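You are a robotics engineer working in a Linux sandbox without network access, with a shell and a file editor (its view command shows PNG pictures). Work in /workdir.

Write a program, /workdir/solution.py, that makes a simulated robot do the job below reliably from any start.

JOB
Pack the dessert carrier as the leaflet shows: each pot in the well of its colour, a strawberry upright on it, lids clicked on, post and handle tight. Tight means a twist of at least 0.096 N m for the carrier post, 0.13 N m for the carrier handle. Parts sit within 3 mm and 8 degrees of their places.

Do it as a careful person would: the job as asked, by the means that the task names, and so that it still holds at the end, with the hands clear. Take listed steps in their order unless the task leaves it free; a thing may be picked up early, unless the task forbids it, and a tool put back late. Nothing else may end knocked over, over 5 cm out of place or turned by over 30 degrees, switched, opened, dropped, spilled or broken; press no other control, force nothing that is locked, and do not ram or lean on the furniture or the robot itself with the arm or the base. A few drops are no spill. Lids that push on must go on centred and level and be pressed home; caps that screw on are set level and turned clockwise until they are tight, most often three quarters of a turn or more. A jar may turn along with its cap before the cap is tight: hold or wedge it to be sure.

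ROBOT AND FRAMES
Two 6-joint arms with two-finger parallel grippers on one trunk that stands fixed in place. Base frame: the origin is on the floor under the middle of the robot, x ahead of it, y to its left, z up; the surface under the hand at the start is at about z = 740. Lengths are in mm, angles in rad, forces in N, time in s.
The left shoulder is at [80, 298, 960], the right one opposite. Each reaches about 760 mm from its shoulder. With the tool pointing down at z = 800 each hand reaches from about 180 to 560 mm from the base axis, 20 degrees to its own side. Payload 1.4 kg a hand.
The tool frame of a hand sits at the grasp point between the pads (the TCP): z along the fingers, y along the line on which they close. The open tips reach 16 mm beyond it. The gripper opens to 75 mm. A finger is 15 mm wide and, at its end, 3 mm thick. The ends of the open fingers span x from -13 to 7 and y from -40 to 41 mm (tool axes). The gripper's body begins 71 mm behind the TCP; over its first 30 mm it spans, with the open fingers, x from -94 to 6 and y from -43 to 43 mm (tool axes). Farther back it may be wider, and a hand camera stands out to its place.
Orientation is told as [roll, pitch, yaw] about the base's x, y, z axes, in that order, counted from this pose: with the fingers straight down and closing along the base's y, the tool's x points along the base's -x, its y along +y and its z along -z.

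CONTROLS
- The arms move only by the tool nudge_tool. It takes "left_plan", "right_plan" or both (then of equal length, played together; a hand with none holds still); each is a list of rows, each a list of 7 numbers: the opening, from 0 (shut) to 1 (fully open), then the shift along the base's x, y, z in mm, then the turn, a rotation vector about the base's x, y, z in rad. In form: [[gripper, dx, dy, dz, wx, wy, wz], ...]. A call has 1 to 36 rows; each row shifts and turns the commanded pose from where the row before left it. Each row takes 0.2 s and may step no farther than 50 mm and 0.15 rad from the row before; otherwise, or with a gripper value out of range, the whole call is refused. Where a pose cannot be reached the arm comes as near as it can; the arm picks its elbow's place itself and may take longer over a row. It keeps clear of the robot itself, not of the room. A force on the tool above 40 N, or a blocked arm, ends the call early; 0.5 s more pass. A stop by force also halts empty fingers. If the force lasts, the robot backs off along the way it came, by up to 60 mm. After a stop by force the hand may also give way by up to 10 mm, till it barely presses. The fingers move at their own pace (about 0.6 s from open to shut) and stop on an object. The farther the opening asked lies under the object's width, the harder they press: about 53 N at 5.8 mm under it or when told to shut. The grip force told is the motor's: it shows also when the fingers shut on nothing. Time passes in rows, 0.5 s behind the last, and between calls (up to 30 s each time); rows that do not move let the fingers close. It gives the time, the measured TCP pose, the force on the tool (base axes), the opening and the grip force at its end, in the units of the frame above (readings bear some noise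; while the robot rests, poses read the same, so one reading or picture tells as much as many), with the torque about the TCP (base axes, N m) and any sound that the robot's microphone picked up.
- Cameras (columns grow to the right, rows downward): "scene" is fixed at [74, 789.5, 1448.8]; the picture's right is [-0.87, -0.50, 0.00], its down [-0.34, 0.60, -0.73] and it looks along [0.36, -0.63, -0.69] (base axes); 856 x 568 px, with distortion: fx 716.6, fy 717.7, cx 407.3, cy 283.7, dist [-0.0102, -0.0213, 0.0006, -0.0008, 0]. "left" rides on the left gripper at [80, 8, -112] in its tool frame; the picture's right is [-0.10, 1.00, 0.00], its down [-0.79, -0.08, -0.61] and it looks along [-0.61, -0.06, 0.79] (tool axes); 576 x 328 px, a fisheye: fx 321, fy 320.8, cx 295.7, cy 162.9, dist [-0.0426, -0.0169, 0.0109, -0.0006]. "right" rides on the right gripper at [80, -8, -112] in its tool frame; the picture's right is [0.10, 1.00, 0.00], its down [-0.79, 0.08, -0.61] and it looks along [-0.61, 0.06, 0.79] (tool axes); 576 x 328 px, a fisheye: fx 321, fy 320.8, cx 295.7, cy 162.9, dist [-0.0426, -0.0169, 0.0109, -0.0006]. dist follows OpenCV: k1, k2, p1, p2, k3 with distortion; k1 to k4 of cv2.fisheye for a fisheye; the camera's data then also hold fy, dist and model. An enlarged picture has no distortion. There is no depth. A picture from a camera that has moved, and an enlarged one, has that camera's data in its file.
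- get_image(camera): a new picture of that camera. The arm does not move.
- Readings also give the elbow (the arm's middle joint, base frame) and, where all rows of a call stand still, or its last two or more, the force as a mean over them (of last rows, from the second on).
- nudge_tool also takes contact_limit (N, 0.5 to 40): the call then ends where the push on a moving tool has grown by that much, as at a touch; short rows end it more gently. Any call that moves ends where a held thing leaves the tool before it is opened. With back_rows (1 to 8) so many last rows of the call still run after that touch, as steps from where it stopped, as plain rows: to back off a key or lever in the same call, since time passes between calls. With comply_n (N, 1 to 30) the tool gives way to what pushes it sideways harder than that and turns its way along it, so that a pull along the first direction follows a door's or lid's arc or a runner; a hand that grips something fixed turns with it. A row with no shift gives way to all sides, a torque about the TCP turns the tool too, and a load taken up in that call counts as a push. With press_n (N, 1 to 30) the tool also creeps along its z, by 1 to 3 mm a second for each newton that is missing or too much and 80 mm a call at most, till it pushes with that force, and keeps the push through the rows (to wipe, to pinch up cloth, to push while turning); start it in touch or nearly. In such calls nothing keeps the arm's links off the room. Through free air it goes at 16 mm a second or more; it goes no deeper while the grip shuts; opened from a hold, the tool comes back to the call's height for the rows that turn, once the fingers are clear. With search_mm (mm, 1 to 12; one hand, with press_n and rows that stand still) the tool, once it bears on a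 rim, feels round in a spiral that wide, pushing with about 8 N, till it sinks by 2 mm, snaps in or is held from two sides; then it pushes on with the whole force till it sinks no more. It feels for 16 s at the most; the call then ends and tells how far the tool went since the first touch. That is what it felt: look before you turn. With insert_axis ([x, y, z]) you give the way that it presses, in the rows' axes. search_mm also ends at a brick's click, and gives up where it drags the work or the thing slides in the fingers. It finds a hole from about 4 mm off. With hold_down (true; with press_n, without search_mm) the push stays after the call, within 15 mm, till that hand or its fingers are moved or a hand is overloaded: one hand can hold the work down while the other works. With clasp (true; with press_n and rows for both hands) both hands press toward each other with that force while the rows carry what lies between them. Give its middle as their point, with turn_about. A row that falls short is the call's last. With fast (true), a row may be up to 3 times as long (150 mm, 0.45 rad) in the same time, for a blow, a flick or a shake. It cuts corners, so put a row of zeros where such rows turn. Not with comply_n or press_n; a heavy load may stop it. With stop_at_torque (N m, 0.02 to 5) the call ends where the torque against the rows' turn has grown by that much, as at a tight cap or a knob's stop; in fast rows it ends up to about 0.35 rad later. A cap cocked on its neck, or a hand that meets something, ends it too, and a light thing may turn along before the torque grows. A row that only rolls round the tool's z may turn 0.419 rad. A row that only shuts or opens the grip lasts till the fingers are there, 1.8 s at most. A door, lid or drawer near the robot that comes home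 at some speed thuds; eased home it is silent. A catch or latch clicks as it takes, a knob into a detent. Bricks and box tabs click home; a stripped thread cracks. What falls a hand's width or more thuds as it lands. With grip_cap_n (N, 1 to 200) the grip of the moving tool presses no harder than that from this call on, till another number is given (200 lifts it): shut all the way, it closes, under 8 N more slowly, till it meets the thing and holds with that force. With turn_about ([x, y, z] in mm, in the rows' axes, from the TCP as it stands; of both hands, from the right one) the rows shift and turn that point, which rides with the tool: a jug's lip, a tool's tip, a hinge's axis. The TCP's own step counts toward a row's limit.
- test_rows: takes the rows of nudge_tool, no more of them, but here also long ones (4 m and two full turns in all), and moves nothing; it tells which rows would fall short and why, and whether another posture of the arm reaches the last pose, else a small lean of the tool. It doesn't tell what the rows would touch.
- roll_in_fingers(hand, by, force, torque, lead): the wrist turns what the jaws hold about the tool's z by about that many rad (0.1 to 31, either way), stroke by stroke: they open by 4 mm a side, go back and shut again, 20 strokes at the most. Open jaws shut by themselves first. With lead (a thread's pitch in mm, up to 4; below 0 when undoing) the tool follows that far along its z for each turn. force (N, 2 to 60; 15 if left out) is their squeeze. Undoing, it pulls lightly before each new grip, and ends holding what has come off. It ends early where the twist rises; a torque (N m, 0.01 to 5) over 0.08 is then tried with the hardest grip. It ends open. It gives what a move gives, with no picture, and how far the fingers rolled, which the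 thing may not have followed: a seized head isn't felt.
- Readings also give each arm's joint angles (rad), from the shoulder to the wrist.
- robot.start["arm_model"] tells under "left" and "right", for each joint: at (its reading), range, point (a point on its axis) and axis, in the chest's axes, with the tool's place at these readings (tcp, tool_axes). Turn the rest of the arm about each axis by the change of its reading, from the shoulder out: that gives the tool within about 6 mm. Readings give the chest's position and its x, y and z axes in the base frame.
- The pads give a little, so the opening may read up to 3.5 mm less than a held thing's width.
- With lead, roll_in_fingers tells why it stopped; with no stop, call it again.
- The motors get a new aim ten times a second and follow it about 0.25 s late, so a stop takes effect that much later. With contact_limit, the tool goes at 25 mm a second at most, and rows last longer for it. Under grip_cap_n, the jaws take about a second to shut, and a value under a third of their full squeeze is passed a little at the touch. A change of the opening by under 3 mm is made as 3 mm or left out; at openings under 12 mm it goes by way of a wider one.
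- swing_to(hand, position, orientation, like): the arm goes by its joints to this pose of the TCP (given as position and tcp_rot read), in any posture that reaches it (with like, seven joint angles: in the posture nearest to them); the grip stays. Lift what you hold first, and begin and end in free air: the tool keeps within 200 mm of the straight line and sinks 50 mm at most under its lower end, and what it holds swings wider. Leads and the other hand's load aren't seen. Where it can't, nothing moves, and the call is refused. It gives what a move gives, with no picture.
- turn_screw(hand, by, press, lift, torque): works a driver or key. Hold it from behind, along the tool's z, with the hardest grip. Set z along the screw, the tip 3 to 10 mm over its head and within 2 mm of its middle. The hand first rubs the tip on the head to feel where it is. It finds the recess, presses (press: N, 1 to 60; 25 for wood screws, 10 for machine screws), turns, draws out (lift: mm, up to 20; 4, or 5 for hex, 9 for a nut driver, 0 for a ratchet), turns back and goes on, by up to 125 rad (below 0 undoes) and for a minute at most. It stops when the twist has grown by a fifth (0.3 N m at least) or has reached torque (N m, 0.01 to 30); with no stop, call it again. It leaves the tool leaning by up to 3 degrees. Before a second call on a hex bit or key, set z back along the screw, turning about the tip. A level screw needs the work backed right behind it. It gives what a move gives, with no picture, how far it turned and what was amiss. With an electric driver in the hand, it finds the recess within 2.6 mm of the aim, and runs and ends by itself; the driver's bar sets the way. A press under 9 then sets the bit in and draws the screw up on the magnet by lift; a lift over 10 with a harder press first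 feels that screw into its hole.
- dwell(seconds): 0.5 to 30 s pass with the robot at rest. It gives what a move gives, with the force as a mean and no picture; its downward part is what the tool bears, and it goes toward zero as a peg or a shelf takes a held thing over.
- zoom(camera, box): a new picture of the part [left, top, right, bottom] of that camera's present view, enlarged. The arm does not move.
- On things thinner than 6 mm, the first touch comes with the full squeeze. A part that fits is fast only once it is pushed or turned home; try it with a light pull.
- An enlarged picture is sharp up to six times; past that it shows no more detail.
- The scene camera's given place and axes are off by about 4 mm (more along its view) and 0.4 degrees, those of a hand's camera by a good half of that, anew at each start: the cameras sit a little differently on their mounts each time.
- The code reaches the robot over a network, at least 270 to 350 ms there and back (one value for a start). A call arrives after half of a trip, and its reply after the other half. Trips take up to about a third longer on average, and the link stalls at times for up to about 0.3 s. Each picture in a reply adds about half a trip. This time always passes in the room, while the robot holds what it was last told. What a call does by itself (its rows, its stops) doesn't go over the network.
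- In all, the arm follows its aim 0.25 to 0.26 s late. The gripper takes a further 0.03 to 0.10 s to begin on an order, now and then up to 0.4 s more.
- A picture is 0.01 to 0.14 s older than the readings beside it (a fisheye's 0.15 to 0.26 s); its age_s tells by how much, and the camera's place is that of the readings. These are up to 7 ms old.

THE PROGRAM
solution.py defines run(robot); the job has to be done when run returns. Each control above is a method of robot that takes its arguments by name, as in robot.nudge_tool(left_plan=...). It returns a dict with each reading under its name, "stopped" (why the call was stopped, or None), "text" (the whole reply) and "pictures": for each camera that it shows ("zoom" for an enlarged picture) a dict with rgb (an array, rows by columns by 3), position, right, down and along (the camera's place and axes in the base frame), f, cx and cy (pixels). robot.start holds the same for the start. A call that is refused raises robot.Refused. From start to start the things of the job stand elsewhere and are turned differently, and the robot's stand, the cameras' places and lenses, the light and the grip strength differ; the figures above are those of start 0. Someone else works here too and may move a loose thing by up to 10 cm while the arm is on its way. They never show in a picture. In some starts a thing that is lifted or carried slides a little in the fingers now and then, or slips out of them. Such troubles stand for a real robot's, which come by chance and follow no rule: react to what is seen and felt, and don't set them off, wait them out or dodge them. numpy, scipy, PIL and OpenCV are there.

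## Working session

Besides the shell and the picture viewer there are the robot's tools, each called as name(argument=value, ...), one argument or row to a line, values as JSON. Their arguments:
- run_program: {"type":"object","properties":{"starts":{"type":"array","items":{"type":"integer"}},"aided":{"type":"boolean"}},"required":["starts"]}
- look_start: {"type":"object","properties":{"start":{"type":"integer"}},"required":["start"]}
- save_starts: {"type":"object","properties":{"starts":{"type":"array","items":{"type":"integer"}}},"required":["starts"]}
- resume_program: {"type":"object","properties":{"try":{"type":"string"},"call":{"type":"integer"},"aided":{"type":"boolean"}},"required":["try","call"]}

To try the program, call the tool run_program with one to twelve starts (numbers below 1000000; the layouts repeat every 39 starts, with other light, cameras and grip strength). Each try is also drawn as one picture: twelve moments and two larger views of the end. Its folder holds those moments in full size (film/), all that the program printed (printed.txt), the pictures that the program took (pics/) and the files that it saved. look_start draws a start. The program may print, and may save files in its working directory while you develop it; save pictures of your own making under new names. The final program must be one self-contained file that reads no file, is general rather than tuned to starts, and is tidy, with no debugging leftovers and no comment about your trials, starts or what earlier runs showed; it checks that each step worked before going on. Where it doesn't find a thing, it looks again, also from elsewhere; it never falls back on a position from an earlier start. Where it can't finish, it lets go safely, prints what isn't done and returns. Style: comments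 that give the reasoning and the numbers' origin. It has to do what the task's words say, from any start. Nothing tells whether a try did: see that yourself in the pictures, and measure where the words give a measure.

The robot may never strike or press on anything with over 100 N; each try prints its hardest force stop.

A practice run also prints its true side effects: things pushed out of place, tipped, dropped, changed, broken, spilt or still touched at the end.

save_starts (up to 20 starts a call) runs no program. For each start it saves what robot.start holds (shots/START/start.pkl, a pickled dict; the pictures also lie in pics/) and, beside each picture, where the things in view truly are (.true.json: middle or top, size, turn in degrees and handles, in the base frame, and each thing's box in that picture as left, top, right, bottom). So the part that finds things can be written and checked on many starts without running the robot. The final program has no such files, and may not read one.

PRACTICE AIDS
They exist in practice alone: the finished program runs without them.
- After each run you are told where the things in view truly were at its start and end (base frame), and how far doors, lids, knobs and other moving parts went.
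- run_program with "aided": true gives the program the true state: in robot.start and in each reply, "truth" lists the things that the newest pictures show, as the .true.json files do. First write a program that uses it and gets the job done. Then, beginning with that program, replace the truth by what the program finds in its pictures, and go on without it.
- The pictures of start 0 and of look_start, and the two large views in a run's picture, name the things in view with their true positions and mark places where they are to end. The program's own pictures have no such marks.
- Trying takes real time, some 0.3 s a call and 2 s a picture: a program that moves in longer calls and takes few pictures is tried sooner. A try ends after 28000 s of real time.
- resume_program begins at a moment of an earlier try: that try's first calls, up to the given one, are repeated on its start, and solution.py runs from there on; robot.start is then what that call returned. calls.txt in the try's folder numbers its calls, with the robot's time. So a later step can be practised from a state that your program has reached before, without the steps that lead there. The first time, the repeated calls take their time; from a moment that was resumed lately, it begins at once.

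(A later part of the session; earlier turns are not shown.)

```bash
cd /workdir && cat src/d_things.py
```

```text
# -------------------------------------------------------------------- things

GRID_STEP = 4.0
GRID = np.stack(np.meshgrid(np.arange(100, 920, GRID_STEP), np.arange(-800, 800, GRID_STEP), indexing="ij"), -1)


@functools.lru_cache(20)
def grid_pixels(view, camera, height):
    eye = np.frombuffer(camera).reshape(4, 4)[:3, 3]
    uv = view.project(np.dstack([GRID, np.full(GRID.shape[:2], TABLE + height)])).astype(np.float32)
    near = norm(GRID - eye[:2]) < 1.9 * (eye[2] - TABLE - height)  # not at a grazing angle
    return uv, (view.visible(uv) & near).astype(np.float32)


def ground(view, names, height):
    """The share of some colours over the grid, taken to lie at a height above the table, and where it is in view."""
    uv, seen = grid_pixels(view, view.frame.tobytes(), height)
    return view.share(names, uv) * seen, seen


def largest_patch(mask):
    _, labels, stats, _ = cv2.connectedComponentsWithStats(mask.astype(np.uint8))
    return mask & (labels == 1 + np.argmax(np.r_[stats[1:, cv2.CC_STAT_AREA], 0]))


def average(image, kernel):
    return cv2.filter2D(image, -1, kernel, borderType=cv2.BORDER_CONSTANT)


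def around(reach):
    steps = np.arange(-int(reach / GRID_STEP), int(reach / GRID_STEP) + 1) * GRID_STEP
    return np.stack(np.meshgrid(steps, steps, indexing="ij"), -1)


def ring(inner, outer):
    return lambda at: (norm(at) >= inner) & (norm(at) <= outer)


def patch(half_x, half_y, x=0, y=0):
    return lambda at: (abs(at - (x, y)) <= (half_x, half_y)).all(-1)


def border(half_x, half_y, width):
    return lambda at: patch(half_x + width, half_y + width)(at) & ~patch(half_x, half_y)(at)


class Kind:
    """A kind of thing. Its frame is in the middle of its underside, z up as it stands when packed.

    bodies give its outline and solids what it hides. marks are (height, region, colours, weight):
    the weighted shares of colours in regions of level planes add up to about 1 where it stands.
    """

    def __init__(self, name, number, radius, height, bodies, marks, solids=None, period=None, rests=np.eye(4), stacked=False):
        self.name, self.number, self.radius, self.height = name, number, radius, height
        self.bodies, self.marks, self.period, self.rests, self.kernels = bodies, marks, period, rests, None
        self.solids = solids or [Body(lathe([(radius, 0), (radius, height)]))]
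        self.own_screens = bodies if stacked else []

    def spot(self, view, least=0.5):
        """The places in a view that match the marks, best first."""
        cells = np.argwhere(ground(view, self.marks[0][2], self.marks[0][0])[0] > 0.5)
        if len(cells) < 5:
            return []
        area = around(1.45 * self.radius + 28)
        crop = tuple(slice(max(low - len(area), 0), high + len(area)) for low, high in zip(cells.min(0), cells.max(0)))
        maps = [[one[crop] for one in ground(view, names, height)] for height, _, names, _ in self.marks]
        yaws = np.linspace(0, self.period, int(self.period * self.radius / 12), endpoint=False) if self.period else [0.0]
        if self.kernels is None:
            self.kernels = np.array([[region(area @ rot(yaw * UP)[:2, :2]) for _, region, _, _ in self.marks]
                                     for yaw in yaws], np.float32)
            self.kernels /= self.kernels.sum((2, 3), keepdims=True)
        # A first, rough score over all yaws at once picks the places worth a closer look.
        rough, grid, found = self.score(maps, self.kernels.mean(0)), GRID[crop], []
        for _ in range(self.number + 1):
            cell = np.array(np.unravel_index(rough.argmax(), rough.shape))
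            if rough[tuple(cell)] < (0.1 if self.period else least):
                break
            rough[norm(grid - grid[tuple(cell)]) < max(1.5 * self.radius, 30)] = 0
            slack = int(self.radius / 3 / GRID_STEP) if self.period else 0
            window, near = (tuple(slice(max(c - reach, 0), c + reach + 1) for c in cell)
                            for reach in (len(area) // 2 + slack, slack))
            scores, part = np.zeros((len(yaws), *rough.shape), np.float32), [(a[window], b[window]) for a, b in maps]
            for score, kernels in zip(scores, self.kernels):
                score[window] = self.score(part, kernels)
            scores = scores[(slice(None), *near)]
            k, row, column = np.unravel_index(scores.argmax(), scores.shape)
            if scores.max() > least:
                found.append((float(scores.max()), upright(*grid[near][row, column], yaw=yaws[k]) @ self.rests))
        return sorted(found, key=lambda one: -one[0])

    def score(self, maps, kernels):
        return sum(mark[3] * average(share, kernel) / np.maximum(average(seen, kernel), 0.6)
                   for (share, seen), mark, kernel in zip(maps, self.marks, kernels))


# Sizes in mm, measured in close pictures.
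PLATE_HALF, PLATE_TOP, RING_TOP, STUD_TOP = 95.0, 16.0, 28.3, 28.0
WELLS = np.array([(47.35, 47.35, PLATE_TOP), (-47.35, 47.35, PLATE_TOP), (-47.35, -47.35, PLATE_TOP), (47.35, -47.35, PLATE_TOP)])
FLUFF_TOP, POST_SHOULDER, BOARD_TOP, MAT_TOP, PEG_OFFSET = 51.5, 93.0, 8.0, 6.0, 75.0
STEM, BAR_MIDDLE = 26.5, 35.2

RING_COLOURS = FLAVOURS + ("floor",)
WOOD, METAL, GLOOM = ("wood", "yellow"), ("white", "grey", "black", "brown"), ("black", "grey")
RINGS = [Body(lathe([(32.95, 0), (32.95, 11.7), (32.35, 12.3)], well), RING_COLOURS, ("white",), 48) for well in WELLS]
HOLES = [Hole(lathe([(27.8, 0), (27.8, 9.4), (30.8, 12.3)], well), ("white",), RING_COLOURS, 36) for well in WELLS]
PLATE = Body(rounded_box((PLATE_HALF, PLATE_HALF, 8), 3.4, (0, 0, 8)), ("white",), ("table",), 80)


def on_rings(at):
    return abs(norm(abs(at) - WELLS[0, :2]) - 30) < 5


BASE = Kind("base", 1, 95, RING_TOP, [PLATE] + RINGS + HOLES,
            [(20, on_rings, RING_COLOURS, 0.7), (20, lambda at: patch(92, 92)(at) & ~on_rings(at), ("white",), 0.6),
             (20, lambda at: patch(92, 92)(at) & ~on_rings(at), RING_COLOURS + ("table", "wood"), -0.6),
             (20, border(100, 100, 10), ("white",), -0.3)], [PLATE] + RINGS, np.pi / 2)
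POTS = {colour: Kind(colour + " pot", 1, 27, 60, [Body(lathe([(24.9, FLUFF_TOP)]), (colour,), faint=True)],
                     [(50, ring(0, 23), (colour,), 0.85), (28, ring(0, 20), (colour,), 0.3),
                      (50, ring(29, 40), (colour,), -0.5), (0, ring(50, 55), (colour,), -0.7)])
        for colour in FLAVOURS}
PACK = Kind("cool pack", 1, 27, 68,
            [Body(lathe([(24, 0), (27.1, 3), (27.1, 65.2), (24, 68.3)]), ("blue",), count=70),
             Hole(lathe([(9.7, 68.3)]), None, ("blue",), 24, faint=True)],
            [(66, ring(12, 25), ("blue",), 0.6), (4, ring(0, 24), ("blue",), 0.5), (66, ring(30, 40), ("blue",), -0.4)])
BERRY = Kind("strawberry", 4, 14, 30,
             [Body(lathe([(6, 0), (12, 4.5), (13.6, 10.5), (12.3, 17.6), (7.9, 24.5), (2, 30)]), ("red",), count=40)],
             [(14, ring(0, 11), ("red",), 1.0), (14, ring(22, 32), ("red", "pink", "white"), -1.0)])
LID = Kind("lid", 4, 30.5, 38,
           [Body(lathe([(30.6, 0), (30.6, 10.3), (29.9, 11.3)]), ("white", "grey"), faint=True),
            Hole(lathe([(23.9, 9.8), (23.9, 11.3)]), None, ("white",), 36)],
           [(11, ring(24, 30), ("white",), 1.2), (11, ring(0, 18), ("white",), -0.6), (11, ring(35, 42), ("white",), -0.6)],
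           [Body(lathe([(30.5, 0), (30.5, 11)])), Body(lathe([(25, 11), (24, 30), (12, 38)]))])
DISC = Kind("keeper disc", 1, 82, 18,
            [Body(lathe([(82.4, 0), (82.4, 3.5)]), WOOD, count=90), Body(lathe([(16, 17.5)]), WOOD, count=30, faint=True),
             Hole(lathe([(4.3, 17.5)]), None, WOOD, 12, faint=True)],
            [(4, ring(50, 80), WOOD, 1.0), (4, ring(86, 104), WOOD, -1.5)],
            [Body(lathe([(82, 0), (82, 4)])), Body(lathe([(16, 4), (16, 18)]))])
POST = Kind("post", 1, 9, 121,
            [Body(lathe([(3.7, 100), (3.7, 120), (3, 121)]), METAL, count=30, faint=True),
             Body(lathe([(7.6, 0), (9, 1.5), (9, 91.5), (7.6, POST_SHOULDER)]), count=60)],
            [(8, ring(10, 22), ("green",), 0.55), (124, ring(0, 4), METAL, 0.25), (113, ring(0, 4), METAL, 0.25),
             (101, ring(0, 8), METAL, 0.35), (116, ring(17, 22), METAL, -0.5)],
            [Body(lathe([(9, 0), (9, POST_SHOULDER)])), Body(lathe([(4, POST_SHOULDER), (4, 121)]))],
            rests=pose((0, 0, BOARD_TOP)), stacked=True)
HANDLE_BODIES = [Body(rounded_box((36.3, 10.1, 8.8), 6, (0, 0, BAR_MIDDLE)), GLOOM),
                 Body(lathe([(10.9, 0), (10.9, STEM)]), GLOOM, count=36)]
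HANDLE = Kind("handle", 1, 36, 44, HANDLE_BODIES,
              [(40, patch(33, 7), GLOOM, 1.0), (40, border(42, 26, 10), GLOOM, -0.7)], HANDLE_BODIES, np.pi, stacked=True)
# A lying handle's frame is under the middle of its bar; its thicker stem tips it by 3 degrees.
HANDLE_LYING = pose((0, -35, 11), rot([-np.radians(93), 0, 0]))
LAID_BODIES = [Body(apply(HANDLE_LYING, body.points), GLOOM, count=body.count) for body in HANDLE_BODIES]
LAID_HANDLE = Kind("handle", 1, 36, 22, LAID_BODIES,
                   [(11, patch(33, 7, 0, 10), GLOOM, 0.7), (11, patch(8, 10, 0, -12), GLOOM, 0.4),
                    (11, border(44, 30, 10), GLOOM, -0.9),
                    (11, lambda at: patch(9, 9, 28, -18)(at) | patch(9, 9, -28, -18)(at), GLOOM, -0.3)],
                   LAID_BODIES, 2 * np.pi, pose((0, 11, 0)), stacked=True)
KINDS = [POST, PACK, *POTS.values(), BERRY, LID, DISC, LAID_HANDLE]

# What makes a sighting: the least score of the marks, and share and number of outline points found.
PROOF = {**dict.fromkeys(KINDS, (0.6, 0.45, 14)), **dict.fromkeys(POTS.values(), (0.72, 0.6, 20)),
         POST: (0.9, 0.52, 24), HANDLE: (0.6, 0.6, 30), LAID_HANDLE: (0.6, 0.65, 30)}


def placed(bodies, frame):
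    return [Body(apply(frame, body.points)) for body in bodies]


def locate(view, kind, frame, spread, reaches=(8, 4, 2.5, 2), screens=()):
    """Fit a thing's outline to a view, from a guess of its pose; screens are bodies, in the room, that may hide it.

    spread tells how far off the guess may be: sideways and in height (mm), in tilt and in yaw (rad).
    """
    screens, to_camera = placed(screens, inv(frame)) + kind.own_screens, inv(view.frame)
    sideways, height, tilt, yaw = spread
    fit = Fit(lambda x: [(view, to_camera @ nudged(frame, x), kind.bodies, screens)], np.zeros(6),
              [sideways, sideways, height, tilt, tilt, yaw if kind.period else 1e-6], reaches)
    fit.frame = nudged(frame, fit.x)
    return fit


def proven(kind, fit):
    return fit.support > PROOF[kind][1] and fit.count >= PROOF[kind][2]
```

```bash
cd /workdir && cat src/e_world.py
```

```text
# --------------------------------------------------------------- calibration

def calibrate(arms, base):
    """Fit both arms' error models to all the sightings of the base and of known places; gives the base's pose."""
    size = len(ERROR_SPREAD)
    data = [[np.array(column) for column in zip(*arm.sightings)] for arm in arms]

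    def residuals(x):
        out = [x[:-3]]
        for k, arm in enumerate(arms):
            if arm.sightings:
                q, in_camera, whiten, known = data[k]
                place = np.where(np.isnan(known), upright(*x[-3:-1], yaw=x[-1]), known)
                seen = arm.tool(q, x[k * size:(k + 1) * size] * ERROR_SPREAD) @ arm.mount @ in_camera
                miss = np.c_[(seen - place)[:, :3, 3], rotvec(seen[:, :3, :3] @ place[:, :3, :3].transpose(0, 2, 1))]
                out.append(np.einsum("nij,nj->ni", whiten, miss).ravel())
        return np.concatenate(out)

    first = np.r_[np.ravel([arm.errors / ERROR_SPREAD for arm in arms]), base[:2, 3], yaw_of(base)]
    x = least_squares(residuals, first, loss="soft_l1", f_scale=2.0, x_scale="jac", max_nfev=15).x
    for k, arm in enumerate(arms):
        arm.errors = x[k * size:(k + 1) * size] * ERROR_SPREAD
    return upright(*x[-3:-1], yaw=x[-1])


def note_sighting(view, frame, cover, known=np.full((4, 4), np.nan)):
    """Keep a sighting of the base, or of a known place; joint play adds about 0.8 mm and 3 mrad to the fit's doubt."""
    whiten = np.linalg.inv(np.linalg.cholesky(cover + np.diag([0.8, 0.8, 0.6, 0.003, 0.003, 0.003]) ** 2))
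    view.arm.sightings.append((view.q, inv(view.frame) @ frame, whiten, known))


# ----------------------------------------------------------------- obstacles

# The slab on which the arms stand overhangs the table; its size is measured in pictures.
SLAB_FRONT, SLAB_END = 160.0, 430.0
SLAB = Body(rounded_box((120, SLAB_END, 30), 0.5, (SLAB_FRONT - 120, 0, 830)), GLOOM, ("table", "floor", "brown", "pink"), 400)


def column(body):
    """An upright prism, with a rounded rectangle for its ground plan, that holds the body."""
    flat = body.points[:, :2].astype(np.float32)
    centre, size, degrees = cv2.minAreaRect(flat)
    spare = size[0] * size[1] - cv2.contourArea(cv2.convexHull(flat))
    corner = min(np.sqrt(max(spare, 0) / (4 - np.pi)), min(size) / 2)
    return np.array(centre), rot(np.radians(degrees) * UP)[:2, :2], np.array(size) / 2 - corner, corner, body.points[:, 2].max()


def beside(points, column):
    """How far points (x, y) lie outside a column's ground plan."""
    centre, axes, half, corner, _ = column
    local = abs((points - centre) @ axes) - half
    return norm(np.maximum(local, 0)) + np.minimum(local.max(-1), 0) - corner


def box_points(low, high, step):
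    grid = np.stack(np.meshgrid(*(np.linspace(a, b, int((b - a) / step) + 2) for a, b in zip(low, high))), -1).reshape(-1, 3)
    return grid[((grid == low) | (grid == high)).any(1)]


def hand_points(opening):
    """Points on the fingers, the gripper's body and motor, and the camera with its bracket, as pictures show them."""
    fingers = np.array([a + share * (b - a) for side in (1, -1) for a, b in itertools.pairwise(finger(opening, side))
                        for share in np.linspace(0, 1, int((a[0, 2] - b[0, 2]) / 9) + 1, endpoint=False)])
    root = box_points((-95, opening / 2, -66), (-76, opening / 2 + 26, -50), 30)
    camera = apply(pose((88, 0, -122), rot([0, np.pi / 4, 0])), box_points((-12, -13, -12), (12, 13, 12), 20))
    return np.vstack([fingers.reshape(-1, 3), (fingers[:, :2] + fingers[:, 2:]).reshape(-1, 3) / 2, root, root * [1, -1, 1],
                      box_points((-94, -43, -101), (7, 43, -66), 18), box_points((-74, -30, -200), (-14, 30, -125), 40),
                      box_points((8, -13, -128), (72, 13, -117), 27), camera])


WRIST_MOTOR = box_points((-146, -33, -203), (-84, 33, -133), 34)  # juts out, and does not roll with the tool


# ----------------------------------------------------------------- the world

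FARTHEST = 730.0  # from an arm's foot: nothing that lies further off can be a part of the job


class Thing:
    """A thing on the table, as far as the pictures bear it out, or in a hand, or packed."""

    def __init__(self, kind, frame, doubt):
        self.kind, self.frame, self.doubt, self.trust = kind, frame, doubt, 0.0
        self.view, self.latest = None, frame  # the last view of it, and its pose by that view alone
        self.hold = None  # its pose in the tool's frame, while it is held
        self.seat = None  # its pose in the base's frame, once it is packed
        self.turned = 0.0  # how far it has been screwed on

    def solids(self):
        return placed(self.kind.solids, self.frame)

    def middle(self):
        return apply(self.frame, UP * self.kind.height / 2)


class World:
    """Where everything is."""

    def __init__(self, robot):
        self.robot, self.arms = robot, [Arm(robot, name) for name in ("left", "right")]
        self.base, self.kinds = None, list(KINDS)
        self.sighted, self.packed = [], []
        self.bare, self.green = np.zeros((2, *GRID.shape[:2]), np.float32)  # where table and board have been seen
        self.votes = np.zeros((len(WELLS), len(FLAVOURS)))  # for each well's colour
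        self.scenery = np.full(GRID.shape[:2], np.inf)  # how far off the leaflet and the like are

    def wanted(self, kind):
        """How many things of a kind should be lying on the table."""
        taken = self.packed + [arm.held for arm in self.arms if arm.held]
        taken += [thing for thing in self.sighted if thing.kind is HANDLE and kind is LAID_HANDLE]
        return kind.number - sum(thing.kind.name == kind.name for thing in taken)

    def loose(self, *kinds):
        """The best attested things on the table."""
        return [thing for kind in kinds or self.kinds for thing in
                sorted((one for one in self.sighted if one.kind is kind), key=lambda one: -one.trust)[:max(self.wanted(kind), 0)]]

    def solids(self, without=()):
        things = self.loose() + self.packed + ([self.base] if self.base else [])
        return [body for thing in things if thing not in without for body in thing.solids()]

    def columns(self, without=()):
        feet = [Body(lathe([(50, -100), (50, 40)], arm.root)) for arm in self.arms]
        return [column(body) for body in self.solids(without) + self.board() + placed([SLAB], pose((3, 0, 0))) + feet]

    def clearance(self, arm, q, points, columns, enough=30.0):
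        """For each posture of an arm: how near its wrist and some points of its tool come to anything."""
        parts = ((arm.tool(q), points), (arm.tool(q * (np.arange(6) != ROLL)), WRIST_MOTOR))
        points = np.concatenate([one @ np.swapaxes(at[..., :3, :3], -1, -2) + at[..., None, :3, 3] for at, one in parts], -2)
        x, y, z = np.moveaxis(points, -1, 0)
        cell = np.moveaxis(((points[..., :2] - GRID[0, 0]) / GRID_STEP).astype(int).clip(0, np.array(GRID.shape[:2]) - 1), -1, 0)
        least = np.minimum(3 * (z - TABLE), enough)  # flat tops are known better than the places of things
        least = np.minimum(least, np.maximum(self.scenery[tuple(cell)], z - TABLE - 300))
        for one in columns:
            reach = abs(one[1]) @ one[2] + one[3] + enough
            near = (z < one[4] + enough) & (abs(x - one[0][0]) < reach[0]) & (abs(y - one[0][1]) < reach[1])
            if near.any():
                side, over = beside(points[near, :2], one), (z[near] - one[4]) * (3 if one[4] < TABLE + 10 else 1)
                least[near] = np.minimum(least[near], np.where(np.minimum(side, over) > 0, np.hypot(side, over), np.maximum(side, over)))
        return least.min(-1)

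    def screens(self, view, point, reach, without=()):
        """The solids that may hide something within reach of a point."""
        eye, found = view.frame[:3, 3], []
        held = view.arm.held
        solids = self.solids(without) + ([] if held in (None, *without) else placed(held.kind.solids, view.arm.tool(view.q) @ held.hold))
        for body in solids:
            middle = body.points.mean(0)
            share = (middle - eye) @ (point - eye) / norm(point - eye) ** 2
            if 0 < share < 1 and norm(eye + share * (point - eye) - middle) < reach + norm(body.points - middle).max():
                found.append(body)
        return found + [SLAB] * bool(eye[0] < SLAB_FRONT)

    def sight(self, view, thing, spread, screens=()):
        """Fit a thing to a view, from where it is thought to be."""
        screens = [*screens, *self.screens(view, thing.middle(), thing.kind.radius, [thing, self.base])]
        return locate(view, thing.kind, thing.frame, spread, screens=screens)

    def forget(self, thing):
        self.sighted = [one for one in self.sighted if one is not thing]

    def move_base(self, frame):
        self.base.frame = frame
        for thing in self.packed:
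            thing.frame = frame @ thing.seat

    def note_wells(self, view, base):
        """Count the colours on the wells' rings while they are empty; older views fade, as the base may turn."""
        if not any(thing.kind in POTS.values() for thing in self.packed):
            uv = view.project(apply(base, [lathe([(31.5, 12)], well) for well in WELLS]))
            self.votes = 0.7 * self.votes + np.transpose([(view.share((name,), uv) * view.visible(uv)).sum(1) for name in FLAVOURS])

    def well(self, colour):
        """The well of a colour, by the order of the four that the pictures bear out best."""
        order = max(itertools.permutations(range(len(WELLS))), key=lambda order: self.votes[order, range(len(WELLS))].sum())
        return WELLS[order[FLAVOURS.index(colour)]]

    def note_bare(self, view):
        self.bare = np.maximum(self.bare, ground(view, ("table",), 0)[0])
        self.green = np.maximum(self.green, ground(view, ("green",), BOARD_TOP)[0])

    def note_lifted(self, thing):
        """Where a thing stood on the table itself, the table is bare."""
        if thing.frame[2, 3] < TABLE + 3:
            self.bare[beside(GRID, column(thing.solids()[0])) < 9] = 1

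    def board(self):
        """The green board that the post comes on, and its two pegs; nothing if it has not been seen."""
        cells = GRID[largest_patch(cv2.erode(self.green, np.ones((3, 3))) > 0.5)]
        if len(cells) < 250:
            return []
        centre, axes, half = column(Body(np.c_[cells, cells[:, 0]]))[:3]
        along = axes[:, half.argmax()]
        frame = upright(*centre, yaw=np.arctan2(along[1], along[0]))
        return placed([Body(rounded_box((100, 35, 4), 1, (0, 0, 4)))]
                      + [Body(lathe([(5, 8), (5, 22)], (x, 0, 0))) for x in (-PEG_OFFSET, PEG_OFFSET)], frame)

    def table_top(self):
        """The bare table on the grid, without stray patches of its colour."""
        _, labels, stats, _ = cv2.connectedComponentsWithStats((self.bare > 0.5).astype(np.uint8))
        return (labels > 0) & (stats[labels, cv2.CC_STAT_AREA] > 0.1 * (labels > 0).sum())

    def map_scenery(self):
        """Great patches at the back where no table shows are the leaflet and the like: note how far away they are."""
        top = self.table_top()
        unknown = ~top & np.maximum.accumulate(top)
        for one in self.columns():
            unknown &= beside(GRID, one) > 25
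        great = cv2.morphologyEx(unknown.astype(np.uint8), cv2.MORPH_OPEN, ring(0, 60)(around(60)).astype(np.uint8))
        self.scenery = cv2.distanceTransform(1 - great, cv2.DIST_L2, 5) * GRID_STEP

    def observe(self, view):
        """Bring the map of loose things up to date with a view."""
        self.note_bare(view)
        eye, plate = view.frame[:3, 3], column(self.base.solids()[0])
        table = GRID[self.table_top()].astype(np.float32)
        for kind in filter(self.wanted, self.kinds):
            for score, frame in kind.spot(view, PROOF[kind][0]):
                if (not within(table, frame[None, :2, 3])[0] or (kind in POTS.values() and beside(frame[:2, 3], plate) < 10)
                        or min(norm(frame[:2, 3] - arm.root[:2]) for arm in self.arms) > FARTHEST):
                    continue
                known = [one for one in self.sighted if one.kind is kind and norm(one.frame[:2, 3] - frame[:2, 3]) < 26 + 0.3 * kind.radius]
                frame = self.supported(view, kind, frame)
                screens = self.screens(view, apply(frame, UP * kind.height / 2), kind.radius, known)
                fit = locate(view, kind, frame, (6, 1.5, 0.005, 0.1), (6, 4, 2.5), screens)
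                if proven(kind, fit):
                    ray = fit.frame[:3, 3] - eye
                    doubt = 0.01 * norm(ray) ** 2 / abs(ray[2]) * np.sqrt(sum(body.count for body in kind.bodies) / fit.count)
                    self.merge(known[0] if known else None, Thing(kind, fit.frame, doubt), view)
            for thing in [one for one in self.sighted if one.kind is kind and one.view is not view]:
                middle = thing.middle()
                rim = middle + lathe([(kind.radius + 10, 0)])[::9]
                if (norm(middle - eye) < 480 and view.visible(view.project(rim)).all()
                        and not any(body.covers(eye, rim).any() for body in self.screens(view, middle, kind.radius, [thing]))):
                    thing.trust -= 1.5
                    if thing.trust <= 0:
                        self.forget(thing)

    def merge(self, known, seen, view):
        if known is None:
            known = seen
            self.sighted.append(seen)
        else:
            turn, period = yaw_of(seen.frame) - yaw_of(known.frame), seen.kind.period
            seen.frame = seen.frame @ upright(0, 0, 0, (wrap(turn, period) if period else 0) - turn)
            step = gap(seen.frame, known.frame)
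            # The nearer picture counts for much more, since its errors are not independent of the others'.
            share = known.doubt ** 4 / (known.doubt ** 4 + seen.doubt ** 4)
            known.frame, known.doubt = nudged(known.frame, share * step), min(known.doubt, seen.doubt)
        known.trust, known.view, known.latest = min(known.trust + 1, 2.5), view, seen.frame

    def supported(self, view, kind, frame):
        """A spotted thing's pose, drawn up the line of sight if it turns out to rest on the slate or the board."""
        ray = view.frame[:3, 3] - frame[:3, 3]
        if kind is BERRY:
            higher = shifted(frame, ray * MAT_TOP / ray[2])
            uv = view.project(higher[:3, 3] + lathe([(18, 0)]))
            dark, table = (view.share(names, uv).mean() for names in (GLOOM, ("table",)))
            return higher if dark > table else frame
        if kind is LAID_HANDLE:
            higher = shifted(frame, ray * BOARD_TOP / ray[2])
            weight = apply(higher, (0, -7, 0))[:2]
            return higher if any(beside(weight, column(body)) < 3 for body in self.board()) else frame
        return frame
```

```bash
cd /workdir && sed -n 1,270p src/f_hands.py
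```

```text
# ------------------------------------------------------------------ handling

LEANS = np.array([-0.33, -0.18, 0.0, 0.13, 0.26, 0.4, 0.55, 0.7, 0.8, 0.89, 0.96, 1.08])
LEAN_COSTS = 8 * (LEANS - 0.26) ** 2  # a slight lean gives the best view and the most room behind the fingers
YAWS = np.linspace(0, 2 * np.pi, 36, endpoint=False)


class Grip(NamedTuple):
    """How a kind of thing is held, in mm and N."""
    low: float      # the finger tips' height over its underside
    depth: float    # the tool's z at which its axis crosses the pads
    width: float
    opening: float  # of the fingers on their way to it
    force: float
    yaws: tuple = tuple(YAWS)
    aside: float = 0.0  # from its axis to the pads, away from the camera


GRIPS = {BASE: Grip(18.5, 10, 8, 30, 200), POST: Grip(70, 3, 18, 44, 40), PACK: Grip(51, 4, 54, 75, 30),
         **dict.fromkeys(POTS.values(), Grip(32, 4, 54, 75, 20)), BERRY: Grip(6, 10, 27, 39, 4),
         LID: Grip(3.5, 11, 61, 75, 4), DISC: Grip(6.5, 9, 32, 56, 40),
         HANDLE: Grip(27, 7, 20, 42, 40, (0, np.pi)), LAID_HANDLE: Grip(3, 8, 17.5, 38, 40, (0, np.pi), 26)}
# Where to try next when a part does not go into its hole: each try covers about 1.3 mm round itself.
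PECKS = [np.zeros(3)] + [radius * heading((k + radius / 4) * np.pi / 3) for radius in (2.0, 3.8) for k in range(6)]
HAND_LENGTH = WRIST + TCP_FROM_WRIST[2]
LOOK_BACK = 70.0  # from this far back along the fingers the camera sees all of a thing and what is round it
# Lookouts (azimuth, reach, lean, turn) that cover an arm's half of the table, and others for a second look.
# The first shows the slab's corner, and the last what lies close to the slab.
LOOKOUTS = [(0.0, 190, 0, 1.3), (0.75, 200), (0.4, 330, 0.22), (-0.15, 340, 0.22), (-0.05, 190), (-0.75, 250), (-0.3, 210, 0, -1.1)]
OTHER_LOOKOUTS = [(0.3, 200, 0, -1.5), (1.2, 260), (0.9, 380, 0.2, -1.0), (0.1, 400, 0.2, 1.0),
                  (-0.2, 400, 0.2, -1.0), (-0.7, 400, 0.25), (-0.9, 330, 0.1, 1.2)]
BLOCKED = 100.0  # a cost that rules a pose out
TOUCH = 2.0  # N; enough to overcome the joints' uneven friction, and far under the 7 N that dents fruit


def grasp(grip, yaw, lean):
    """The tool's pose in the frame of an upright thing."""
    axes = hand_axes(yaw, lean)
    tips = finger(0, 1)[0] @ axes.T
    return pose(-axes @ [2.0, 0, grip.depth] * [1, 1, 0] + UP * (grip.low - tips[:, 2].min()) + grip.aside * heading(yaw), axes)


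def grasps(grip, yaws):
    return np.array([[grasp(grip, yaw, lean) for yaw in yaws] for lean in LEANS])


def backed(tool, distance):
    return tool @ pose((0, 0, -distance))


def raised(tools, height):
    return pose(UP * height) @ tools


def load_points(kind, hold):
    return apply(hold, np.vstack([body.points[::4] for body in kind.solids]))


class Hands(World):
    """Planning, and moving things from place to place."""

    def rate(self, arm, tools, opening, columns, way):
        """The cost of working at each of some poses; way(tools) lists the poses on the way there."""
        path = np.stack([tools, *way(tools)], -3)
        q = arm.solve(path)
        room = arm.room(q).min(-1)
        cost, fine = np.full(room.shape, BLOCKED), room > 0
        if fine.any():
            clear = self.clearance(arm, q[fine], hand_points(opening), columns).min(-1)
            cost[fine] = (np.where(clear > 2.5, (np.maximum(16 - clear, 0) / 7) ** 2, BLOCKED)
                          + (np.maximum(0.3 - room[fine], 0) / 0.25) ** 2 + 0.15 * q[fine][:, 0, ROLL] ** 2)
        return cost

    def hovering(self, arm, tools):
        """Where to look from before a grasp: further back, leaning no more than 0.55, the camera in front of the slab."""
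        excess = np.maximum(np.arcsin(-tools[..., 2, 0]) - 0.55, 0)
        hover = backed(tools, LOOK_BACK + HAND_LENGTH)
        hover[..., :3, :3] = hover[..., :3, :3] @ turns(1, excess)
        hover = backed(hover, -HAND_LENGTH)
        hover[..., 2, 3] += HAND_LENGTH * excess
        hover[..., 0, 3] += np.maximum(SLAB_FRONT + 11 - (hover @ arm.mount)[..., 0, 3], 0)
        return hover

    def stacked(self, frame):
        """What is packed in the same well as a place: it lies between the fingers, and is no obstacle."""
        return [thing for thing in self.packed if norm(thing.seat[:2, 3]) > 20 > norm((thing.frame - frame)[:2, 3])]

    def rate_pick(self, arm, thing, tools):
        hover = self.hovering(arm, tools)
        costs = self.rate(arm, tools, GRIPS[thing.kind].opening, self.columns([thing, *self.stacked(thing.frame)]),
                          lambda t: [backed(t, 24), backed(t, 50), hover, raised(t, 35)])
        cameras = hover @ arm.mount
        _, down, along = np.einsum("...ji,...j->i...", cameras[..., :3, :3], thing.middle() - cameras[..., :3, 3])
        return costs + 0.02 * abs(hover - backed(tools, LOOK_BACK))[..., 0, 3] + BLOCKED * (down / along < -0.42)

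    def rate_put(self, arm, kind, target, tools, entry):
        return self.rate(arm, tools, GRIPS[kind].width + 9, self.columns(self.stacked(target)),
                         lambda t: [backed(t, 25), backed(t, 50), raised(t, entry / 2), raised(t, entry + 14)])

    @staticmethod
    def bulk(arm):
        """Points on the hand and on what it holds."""
        points = hand_points(max(arm.opening, arm.width))
        return np.vstack([points, load_points(arm.held.kind, arm.held.hold)]) if arm.held else points

    def roomy(self, arm, tool, clear):
        q = arm.solve(tool)
        return arm.room(q) > 0 and self.clearance(arm, q, self.bulk(arm), self.columns([arm.held])) > clear

    def travel(self, arm, goal, speed=46.0):
        """Go to a pose, rising on the way as far as it takes to stay clear of everything."""
        start, points, columns, best = arm.tool(), self.bulk(arm), self.columns([arm.held]), None
        for height in (0, 830, 865, 900, 940, 980, 1020):
            up, over = arm.above(start, height), arm.above(goal, height)
            legs = [arm.line(start, up), arm.sweep(arm.solve(up), arm.solve(over)), arm.line(over, goal)]
            clear = self.clearance(arm, np.vstack(legs), points, columns)
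            gone = np.r_[0, np.cumsum(norm(np.diff(arm.tool(np.vstack(legs))[:, :3, 3], axis=0)))]
            # Close quarters at either end can't be helped; away from the ends the hand needs 26 mm.
            short = (np.minimum(26, np.minimum(clear[0] + 0.12 * gone, clear[-1] + 0.12 * (gone[-1] - gone))) - clear).max()
            if best is None or short < best[0] - 1:
                best = short, legs
            if short < 3:
                break
        say("travel", arm.name, height, round(best[0], 1), goal[:3, 3])  # DEV
        arm.parked = False
        if not arm.glide(*best[1], speed=speed):
            raise Trouble(f"the {arm.name} arm was stopped on its way: {arm.reply['stopped']}")

    def lookout(self, arm, azimuth, reach, lean=0.0, turn=0.0):
        """A pose high over the table; azimuth and turn count outward from straight ahead."""
        return pose(arm.root * [1, 1, 0] + reach * heading(-arm.side * azimuth) + 1020 * UP,
                    hand_axes(-arm.side * (azimuth + turn), lean))

    def park(self, *arms):
        for arm in arms:
            if not arm.parked:
                self.travel(arm, self.lookout(arm, 0.5, 220))
                arm.parked = True

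    def use(self, arm):
        self.park(*(other for other in self.arms if other is not arm))

    # -- finding things

    def scan(self, arm, places):
        self.use(arm)
        views = []
        for place in places:
            self.travel(arm, self.lookout(arm, *place))
            views.append(arm.look())
        return views

    def survey(self):
        """Look the table over, calibrate cameras and arms on the base, and map the things."""
        for arm in self.arms:
            arm.opening = OPEN
        views = []
        for arm in self.arms:
            views += self.scan(arm, LOOKOUTS)
            arm.calibrate_mount(views[-len(LOOKOUTS):][2:5])
        spotted = self.spot_base(views)
        for arm in self.arms * (not spotted):
            views += self.scan(arm, OTHER_LOOKOUTS)
        spotted = spotted or self.spot_base(views)
        if not spotted:
            raise Trouble("the carrier base is not to be seen")
        self.base = Thing(BASE, max(spotted, key=lambda one: one[0])[1], 0)
        for _, frame, view in spotted:
            self.calibrate_on(view, frame)
        self.base.frame = calibrate(self.arms, self.base.frame)
        for arm in self.arms:
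            self.use(arm)
            for turn, height, lean in ((-1.1, 1050, 0.3), (0, 1020, 0.25), (1.1, 1050, 0.3), (0, 1080, 0.0)):
                goal = self.eyeing(arm, self.base.frame[:3, 3], turn, height, lean)
                if goal is not None:
                    self.travel(arm, goal)
                    views.append(arm.look())
                    self.calibrate_on(views[-1], self.base.frame)
                    self.base.frame = calibrate(self.arms, self.base.frame)
        for view in views[0], views[len(LOOKOUTS)]:
            self.sight_slab(view)
        self.base.frame = calibrate(self.arms, self.base.frame)
        for view in views:
            view.frame = view.arm.tool(view.q) @ view.arm.mount
            self.note_bare(view)
        for view in views:
            keep("survey", view)  # DEV
            self.observe(view)
        self.map_scenery()
        say("world", [(t.kind.name[:4], *map(int, t.frame[:3, 3]), t.trust) for t in self.sighted], self.base.frame[:2, 3])  # DEV

    @staticmethod
    def sight_slab(view):
        """The base alone leaves the map up to 2 cm adrift; the slab's corners, whose places are known, anchor it."""
        view.frame = view.arm.tool(view.q) @ view.arm.mount
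        corner = pose((SLAB_FRONT, -view.arm.side * SLAB_END, 830))
        fit = Fit(lambda x: [(view, inv(view.frame) @ nudged(corner, x) @ inv(corner), [SLAB], [])], np.zeros(6),
                  [20, 20, 10, 0.02, 0.02, 0.03], (24, 12, 6, 3, 2))
        say("slab", round(fit.support, 2), fit.count, fit.x * DEG)  # DEV
        if fit.count > 50:
            note_sighting(view, nudged(corner, fit.x), fit.cover, corner)

    def eyeing(self, arm, point, turn, height, lean):
        """A pose with the camera at a height and a point in clear view; None if there is none within reach."""
        azimuth = np.arctan2(*(point - arm.root)[1::-1])
        for more in np.arange(0, 0.8, 0.1):
            axes = hand_axes(azimuth + turn * (1 - more), lean + more)
            ray = axes @ [-0.35, 0, 1]  # passes between the picture's edge and the finger tips
            tool = pose(point + ray * (height - point[2]) / ray[2] - axes @ arm.mount[:3, 3], axes)
            if self.roomy(arm, tool, 25) and tool[2, 3] > 880:
                return tool
        return None

    @staticmethod
    def spot_base(views, least=0.6):
        for view in views:
            view.frame = view.arm.tool(view.q) @ view.arm.mount
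        return [(*found, view) for view in views for found in BASE.spot(view, least)[:1]]

    def calibrate_on(self, view, guess):
        if norm(guess[:2, 3] - self.base.frame[:2, 3]) < 80:
            yaw = yaw_of(self.base.frame)
            guess = upright(*guess[:2, 3], yaw=yaw + wrap(yaw_of(guess) - yaw, BASE.period))
            fit = locate(view, BASE, guess, (20, 20, 0.15, 0.15), (12, 8, 5, 3, 2))
            say("cal", view.arm.name, round(fit.support, 2), fit.count, gap(fit.frame, self.base.frame) * DEG)  # DEV
            if fit.support > 0.5 and fit.count > 100:
                note_sighting(view, fit.frame, fit.cover)
                self.note_wells(view, fit.frame)

    def search(self, *kinds):
        """The things of some kinds on the table; if none is known, look round, and then from elsewhere."""
        for places in (LOOKOUTS, OTHER_LOOKOUTS):
            for arm in sorted(self.arms, key=lambda one: one.parked):
                for place in places:
                    if not self.loose(*kinds):
                        self.observe(*self.scan(arm, [place]))
        if not self.loose(*kinds):
            raise Trouble(f"no {kinds[0].name} is to be seen")
        return self.loose(*kinds)

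    def fit_base(self, view, unsure=None):
        """Fit the base, with all that is surely packed on it, to a view."""
        parts, to_camera, guess = [], inv(view.frame), self.base.frame
        for thing in [self.base] + [thing for thing in self.packed if thing is not unsure]:
            # Whatever stands on the base and overlaps it in the picture is in front of it.
            point = thing.middle() if thing is not self.base else 2 * guess[:3, 3] - view.frame[:3, 3]
            screens = self.screens(view, point, 1.5 * thing.kind.radius, [thing, self.base])
            parts.append((inv(guess) @ thing.frame, thing.kind.bodies, placed(screens, inv(thing.frame)) + thing.kind.own_screens))
        fit = Fit(lambda x: [(view, to_camera @ nudged(guess, x) @ seat, *rest) for seat, *rest in parts],
                  np.zeros(6), [4, 4, 3, 0.008, 0.008, 0.03])
        fit.frame, fit.good = nudged(guess, fit.x), fit.support > 0.4 and fit.count >= 30
        say("base", round(fit.support, 2), fit.count, fit.x * DEG, np.sqrt(np.diag(fit.cover)) * DEG)  # DEV
        keep("base", view, fit.frame, [(t.kind.name, t.seat) for t in self.packed], view.arm.held and (view.arm.held.kind.name, view.arm.held.hold), fit.seen)  # DEV
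        return fit

    def sight_base(self, view, unsure=None):
        """The base's pose as this very view has it, so that the arm's errors cancel in what is aimed at it."""
        fit = self.fit_base(view, unsure)
        if not fit.good:
            raise Trouble("the carrier base is not where it was")
        self.base.latest = fit.frame
        self.move_base(upright(*fit.frame[:2, 3], yaw=yaw_of(fit.frame)))
        self.note_wells(view, fit.frame)
        return fit.frame

    def resurvey(self):
        """Look the table over anew; the base too may have been moved."""
        views = [view for arm in self.arms for view in self.scan(arm, LOOKOUTS)]
        before, fits = self.base.frame, []
        for frame, view in [(before, view) for view in views] + [found[1:] for found in self.spot_base(views, 0.3)]:
```

```bash
cd /workdir && sed -n 271,502p src/f_hands.py
```

```text
            self.move_base(upright(*frame[:2, 3], yaw=yaw_of(before) + wrap(yaw_of(frame) - yaw_of(before), BASE.period)))
            fits.append(self.fit_base(view))
        best = max(fits, key=lambda fit: fit.good * fit.count * fit.support)
        self.move_base(upright(*best.frame[:2, 3], yaw=yaw_of(best.frame)) if best.good else before)
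        for view in views:
            self.observe(view)

    def sight_held(self, view):
        """Measure how the thing sits in the hand: the pads centre it, but it may shift and tip between them."""
        thing, to_camera = view.arm.held, inv(view.arm.mount)

        def hold(x):
            return nudged(pose(), x) @ thing.hold

        fit = Fit(lambda x: [(view, to_camera @ hold(x), thing.kind.bodies, thing.kind.own_screens)], np.zeros(6),
                  [2, 0.6, 2, 0.01, 0.03, 0.01])
        say("held", thing.kind.name, round(fit.support, 2), fit.count, fit.x * DEG, np.sqrt(np.diag(fit.cover)) * DEG)  # DEV
        keep("held " + thing.kind.name, view, hold(fit.x), fit.seen)  # DEV
        if fit.support > 0.4:
            thing.hold = hold(fit.x)

    # -- taking and putting

    def take(self, arm, thing, shape):
        """Take hold of a thing at the tool pose `shape` in its frame; False if it is not where it was thought."""
        self.use(arm)
        arm.opening, planned = GRIPS[thing.kind].opening, thing.frame
        self.travel(arm, self.hovering(arm, planned @ shape))
        view = arm.look()
        keep("hover " + thing.kind.name, view, thing.frame)  # DEV
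        if thing in self.sighted:
            self.observe(view)
            if thing.view is not view:
                fit = self.sight(view, thing, (6, 1.5, 0.005, 0.1))
                say("unspotted", round(fit.support, 2), fit.count)  # DEV
                if not proven(thing.kind, fit):
                    self.forget(thing)
                    return False
                thing.latest = fit.frame
            thing.frame = thing.latest
        else:
            self.sight_base(view, thing)
        say("hover", thing.kind.name, gap(thing.frame, planned) * DEG)  # DEV
        if norm(gap(thing.frame, planned)[:2]) > 12 or abs(gap(thing.frame, planned)[5]) > 0.25:
            return False
        if not self.reach_for(arm, thing, shape, (3, 2, 0.005, 0.03)):
            self.move(arm, self.hovering(arm, thing.frame @ shape), 20)
            return False
        if thing in self.sighted:
            self.note_lifted(thing)
            self.forget(thing)
        return True

    def reach_for(self, arm, thing, shape, spread, screens=()):
        """Close in on a thing, look again from just in front of it, and shut the fingers."""
        self.move(arm, backed(thing.frame @ shape, 24), 20)
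        view, grip = arm.look(), GRIPS[thing.kind]
        fit = self.sight(view, thing, spread, screens)
        keep("near " + thing.kind.name, view, fit.frame, fit.seen)  # DEV
        say("near", round(fit.support, 2), fit.count, fit.x * DEG)  # DEV
        eye, rim = view.frame[:3, 3], apply(thing.frame, lathe([(thing.kind.radius, 0)]))
        hidden = eye[0] < SLAB_FRONT and SLAB.covers(eye, rim).any()
        if fit.support > 0.35 and not hidden:
            thing.frame = fit.frame
        elif not hidden and (eye - thing.middle())[2] > 0.35 * norm(eye - thing.middle()):  # a grazing view proves nothing
            return False
        if grip.opening - grip.width < 18:
            arm.settle(backed(thing.frame @ shape, 18), within=1.5, tilt=0.03, height=4)
        self.move(arm, thing.frame @ shape, 12)
        miss = arm.settle(thing.frame @ shape, within=1.5, tilt=0.03, height=1.2)
        arm.rest()
        arm.grip(0, grip.force)
        thing.hold = inv(arm.tool()) @ thing.frame
        off = apply(thing.hold, UP * (grip.low + 5))[1]
        say("grip", thing.kind.name, arm.width, arm.squeeze, round(off, 1), miss * DEG)  # DEV
        if not -7 < arm.width - grip.width < 4:
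            arm.grip(grip.opening)
            return False
        thing.hold[1, 3] -= off  # the pads have centred it
        arm.held = thing
        return True

    def move(self, arm, goal, speed):
        if not arm.glide(arm.line(arm.tool(), goal), speed=speed):
            raise Trouble(f"the {arm.name} arm was stopped: {arm.reply['stopped']}")

    def lift(self, arm, height=35):
        self.move(arm, raised(arm.tool(), height), 12)
        self.check_hold(arm)

    @staticmethod
    def check_hold(arm):
        if arm.width < GRIPS[arm.held.kind].width - 7:
            raise Trouble(f"the {arm.held.kind.name} slipped out")

    @staticmethod
    def put_poses(thing, target, yaws=YAWS):
        return np.array([target @ upright(0, 0, 0, yaw) @ inv(thing.hold) for yaw in yaws])

    @staticmethod
    def height_over(arm, target):
        return (arm.tool() @ arm.held.hold)[2, 3] - target[2, 3]

    def lower(self, arm, target, entry=0.0, within=2.0):
        """Set the held thing down at a pose; `entry` mm above it, it has to find a hole to within so many mm."""
        point, place = arm.held.hold[:3, 3], target[:3, 3]
        self.move(arm, raised(target @ inv(arm.held.hold), entry + 6), 14)
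        for offset in PECKS:
            arm.aim(point, place + offset + UP * entry, within)
            if not arm.dip(point, place[2] + max(entry - 6, -0.5), TOUCH):
                raise Trouble(f"the {arm.held.kind.name} met something on its way down")
            say("dip", offset[:2], gap(arm.tool() @ arm.held.hold, target) * DEG, arm.force)  # DEV
            # Hanging on the rim it reads up to 2.5 mm lower than it is, as the fingers and the links give.
            if not entry or self.height_over(arm, target) < entry - 3.8:
                break
            arm.dip(point, place[2] + entry + 5)
        else:
            raise Trouble(f"the {arm.held.kind.name} does not go into its place")
        if entry > 6:
            heights = np.linspace(self.height_over(arm, target), -0.5, int(entry / 6) + 3)[1:]
            path = np.array([arm.sunk(point, place + UP * height) for height in heights])
            if not arm.follow(path, False, arm.push(path[-1], TOUCH, point)):
                raise Trouble(f"the {arm.held.kind.name} met something on its way down")
            say("lower", gap(arm.tool() @ arm.held.hold, target) * DEG, arm.force)  # DEV
        self.check_hold(arm)

    def let_go(self, arm, back=50):
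        thing, arm.held = arm.held, None
        thing.frame = arm.tool() @ thing.hold
        arm.rest()
        arm.grip(min(arm.width + (8 if thing.kind is BERRY else 12), OPEN))
        self.move(arm, backed(arm.tool(), back), 16)
        return thing

    def free_places(self, radius, avoid=()):
        """Grid points where the table is bare and nothing stands within a radius."""
        free = cv2.distanceTransform(self.table_top().astype(np.uint8), cv2.DIST_L2, 5) * GRID_STEP > radius + 6
        for one in self.columns() + list(avoid):
            free &= beside(GRID, one) > radius + 24
        return GRID[free]

    def free_place(self, arm, towards, avoid):
        """The best pose on the table for the held thing: easy for this arm to put it in, and for another to take it from."""
        thing = arm.held
        places = self.free_places(thing.kind.radius, avoid)
        own, other = (norm(places - one.root[:2]) for one in (arm, towards))
        costs = (abs(other - 380) + 2 * np.maximum(own - 480, 0) + 0.2 * norm(places - arm.tool()[:2, 3])) / 100
        shapes, best = grasps(GRIPS[thing.kind], GRIPS[thing.kind].yaws[::1 + 2 * (not thing.kind.period)]), (BLOCKED, None)
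        for tried in range(60):
            if not len(places) or best[0] < costs.min() + 1.5 + 0.2 * tried:
                break
            target = upright(*places[costs.argmin()])
            rates = self.rate_put(arm, thing.kind, target, self.put_poses(thing, target), 10)
            for k in np.argsort(rates)[:9 if thing.kind.period else 1]:
                frame = target @ upright(0, 0, 0, YAWS[k])
                if costs.min() + rates[k] < best[0]:
                    again = (self.rate_pick(towards, thing, frame @ shapes) + LEAN_COSTS[:, None] / 4).min()
                    best = min(best, (costs.min() + rates[k] + again, frame), key=lambda one: one[0])
            far = norm(places - target[:2, 3]) > 35
            places, costs = places[far], costs[far]
        say("place", thing.kind.name, round(best[0], 1), tried, best[1] is not None and best[1][:2, 3])  # DEV
        if best[1] is None:
            raise Trouble(f"there is no room to put the {thing.kind.name} down")
        return best[1]

    def put_down(self, arm, towards=None, avoid=()):
        """Set the held thing on a free part of the table, within easy reach of an arm."""
        self.use(arm)
        thing, frame = arm.held, self.free_place(arm, towards or arm, avoid)
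        self.travel(arm, raised(frame @ inv(thing.hold), 22))
        self.check_hold(arm)
        self.sight_held(arm.look())
        self.lower(arm, frame)
        self.let_go(arm)
        thing.frame, thing.trust, thing.doubt = upright(*thing.frame[:2, 3], yaw=yaw_of(thing.frame)), 2.5, 3
        self.sighted.append(thing)

    def empty_hands(self, but=None):
        """Put down what the hands hold, except a thing of one kind; gives the arm that holds that."""
        for arm in self.arms:
            if arm.held and arm.held.kind is not but:
                self.put_down(arm)
        return next((arm for arm in self.arms if arm.held), None)

    def choose(self, costs, shapes, thing):
        """The arm and the grasp that cost least; costs go by arm, lean and yaw."""
        k, lean, yaw = np.unravel_index(costs.argmin(), costs.shape)
        say("plan", thing.kind.name, thing.frame[:3, 3], round(costs.min(), 1), k, LEANS[lean], yaw)  # DEV
        if costs.min() >= BLOCKED:
            raise Trouble(f"the {thing.kind.name} is out of reach")
        return self.arms[k], shapes[lean, yaw]

    def fetch(self, kind, uses=0.0, chosen=None):
        """Pick up a thing of a kind, or the chosen one; uses[arm, lean] is the cost of the work that it is wanted for.

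        What can't be picked up in a way that does for the work is first put down in a better place.
        """
        self.empty_hands()
        shapes = grasps(GRIPS[kind], GRIPS[kind].yaws)
        direct = (uses + np.tile(LEAN_COSTS, (2, 1)))[..., None]
        staged = np.full(direct.shape, direct.min() + 4) + LEAN_COSTS[:, None] / 8
        for _ in range(8):
            things = [one for one in self.sighted + self.packed if one is chosen] if chosen else self.search(kind)
            if not things:
                break
            picks = np.array([[self.rate_pick(arm, one, one.frame @ shapes) for arm in self.arms] for one in things])
            best = (picks + np.minimum(direct, staged)).min((1, 2, 3)).argmin()
            thing, pick = things[best], picks[best]
            if pick.min() >= BLOCKED and not chosen:
                self.make_room(thing)
                continue
            at_once = (pick + direct).min() <= (pick + staged).min()
            arm, shape = self.choose(pick + (direct if at_once else staged), shapes, thing)
            if self.take(arm, thing, shape):
                self.packed = [one for one in self.packed if one is not thing]
                self.lift(arm)
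                if at_once:
                    return arm
                self.put_down(arm, self.arms[direct.min((1, 2)).argmin()])
        raise Trouble(f"the {kind.name} could not be picked up")

    def light_things(self):
        return self.loose(PACK, *POTS.values(), BERRY, LID)

    def make_room(self, thing):
        """Set the nearest neighbour of a thing aside; if there is none, the sighting itself is likely false."""
        apart = {one: norm((one.frame - thing.frame)[:2, 3]) for one in self.light_things() if one.kind is not thing.kind}
        other = min(apart, key=apart.get, default=None)
        if other is None or apart[other] > 150:
            self.forget(thing)
        else:
            self.put_down(self.fetch(other.kind, chosen=other), avoid=[column(Body(lathe([(130, 0)], thing.frame[:3, 3])))])
```

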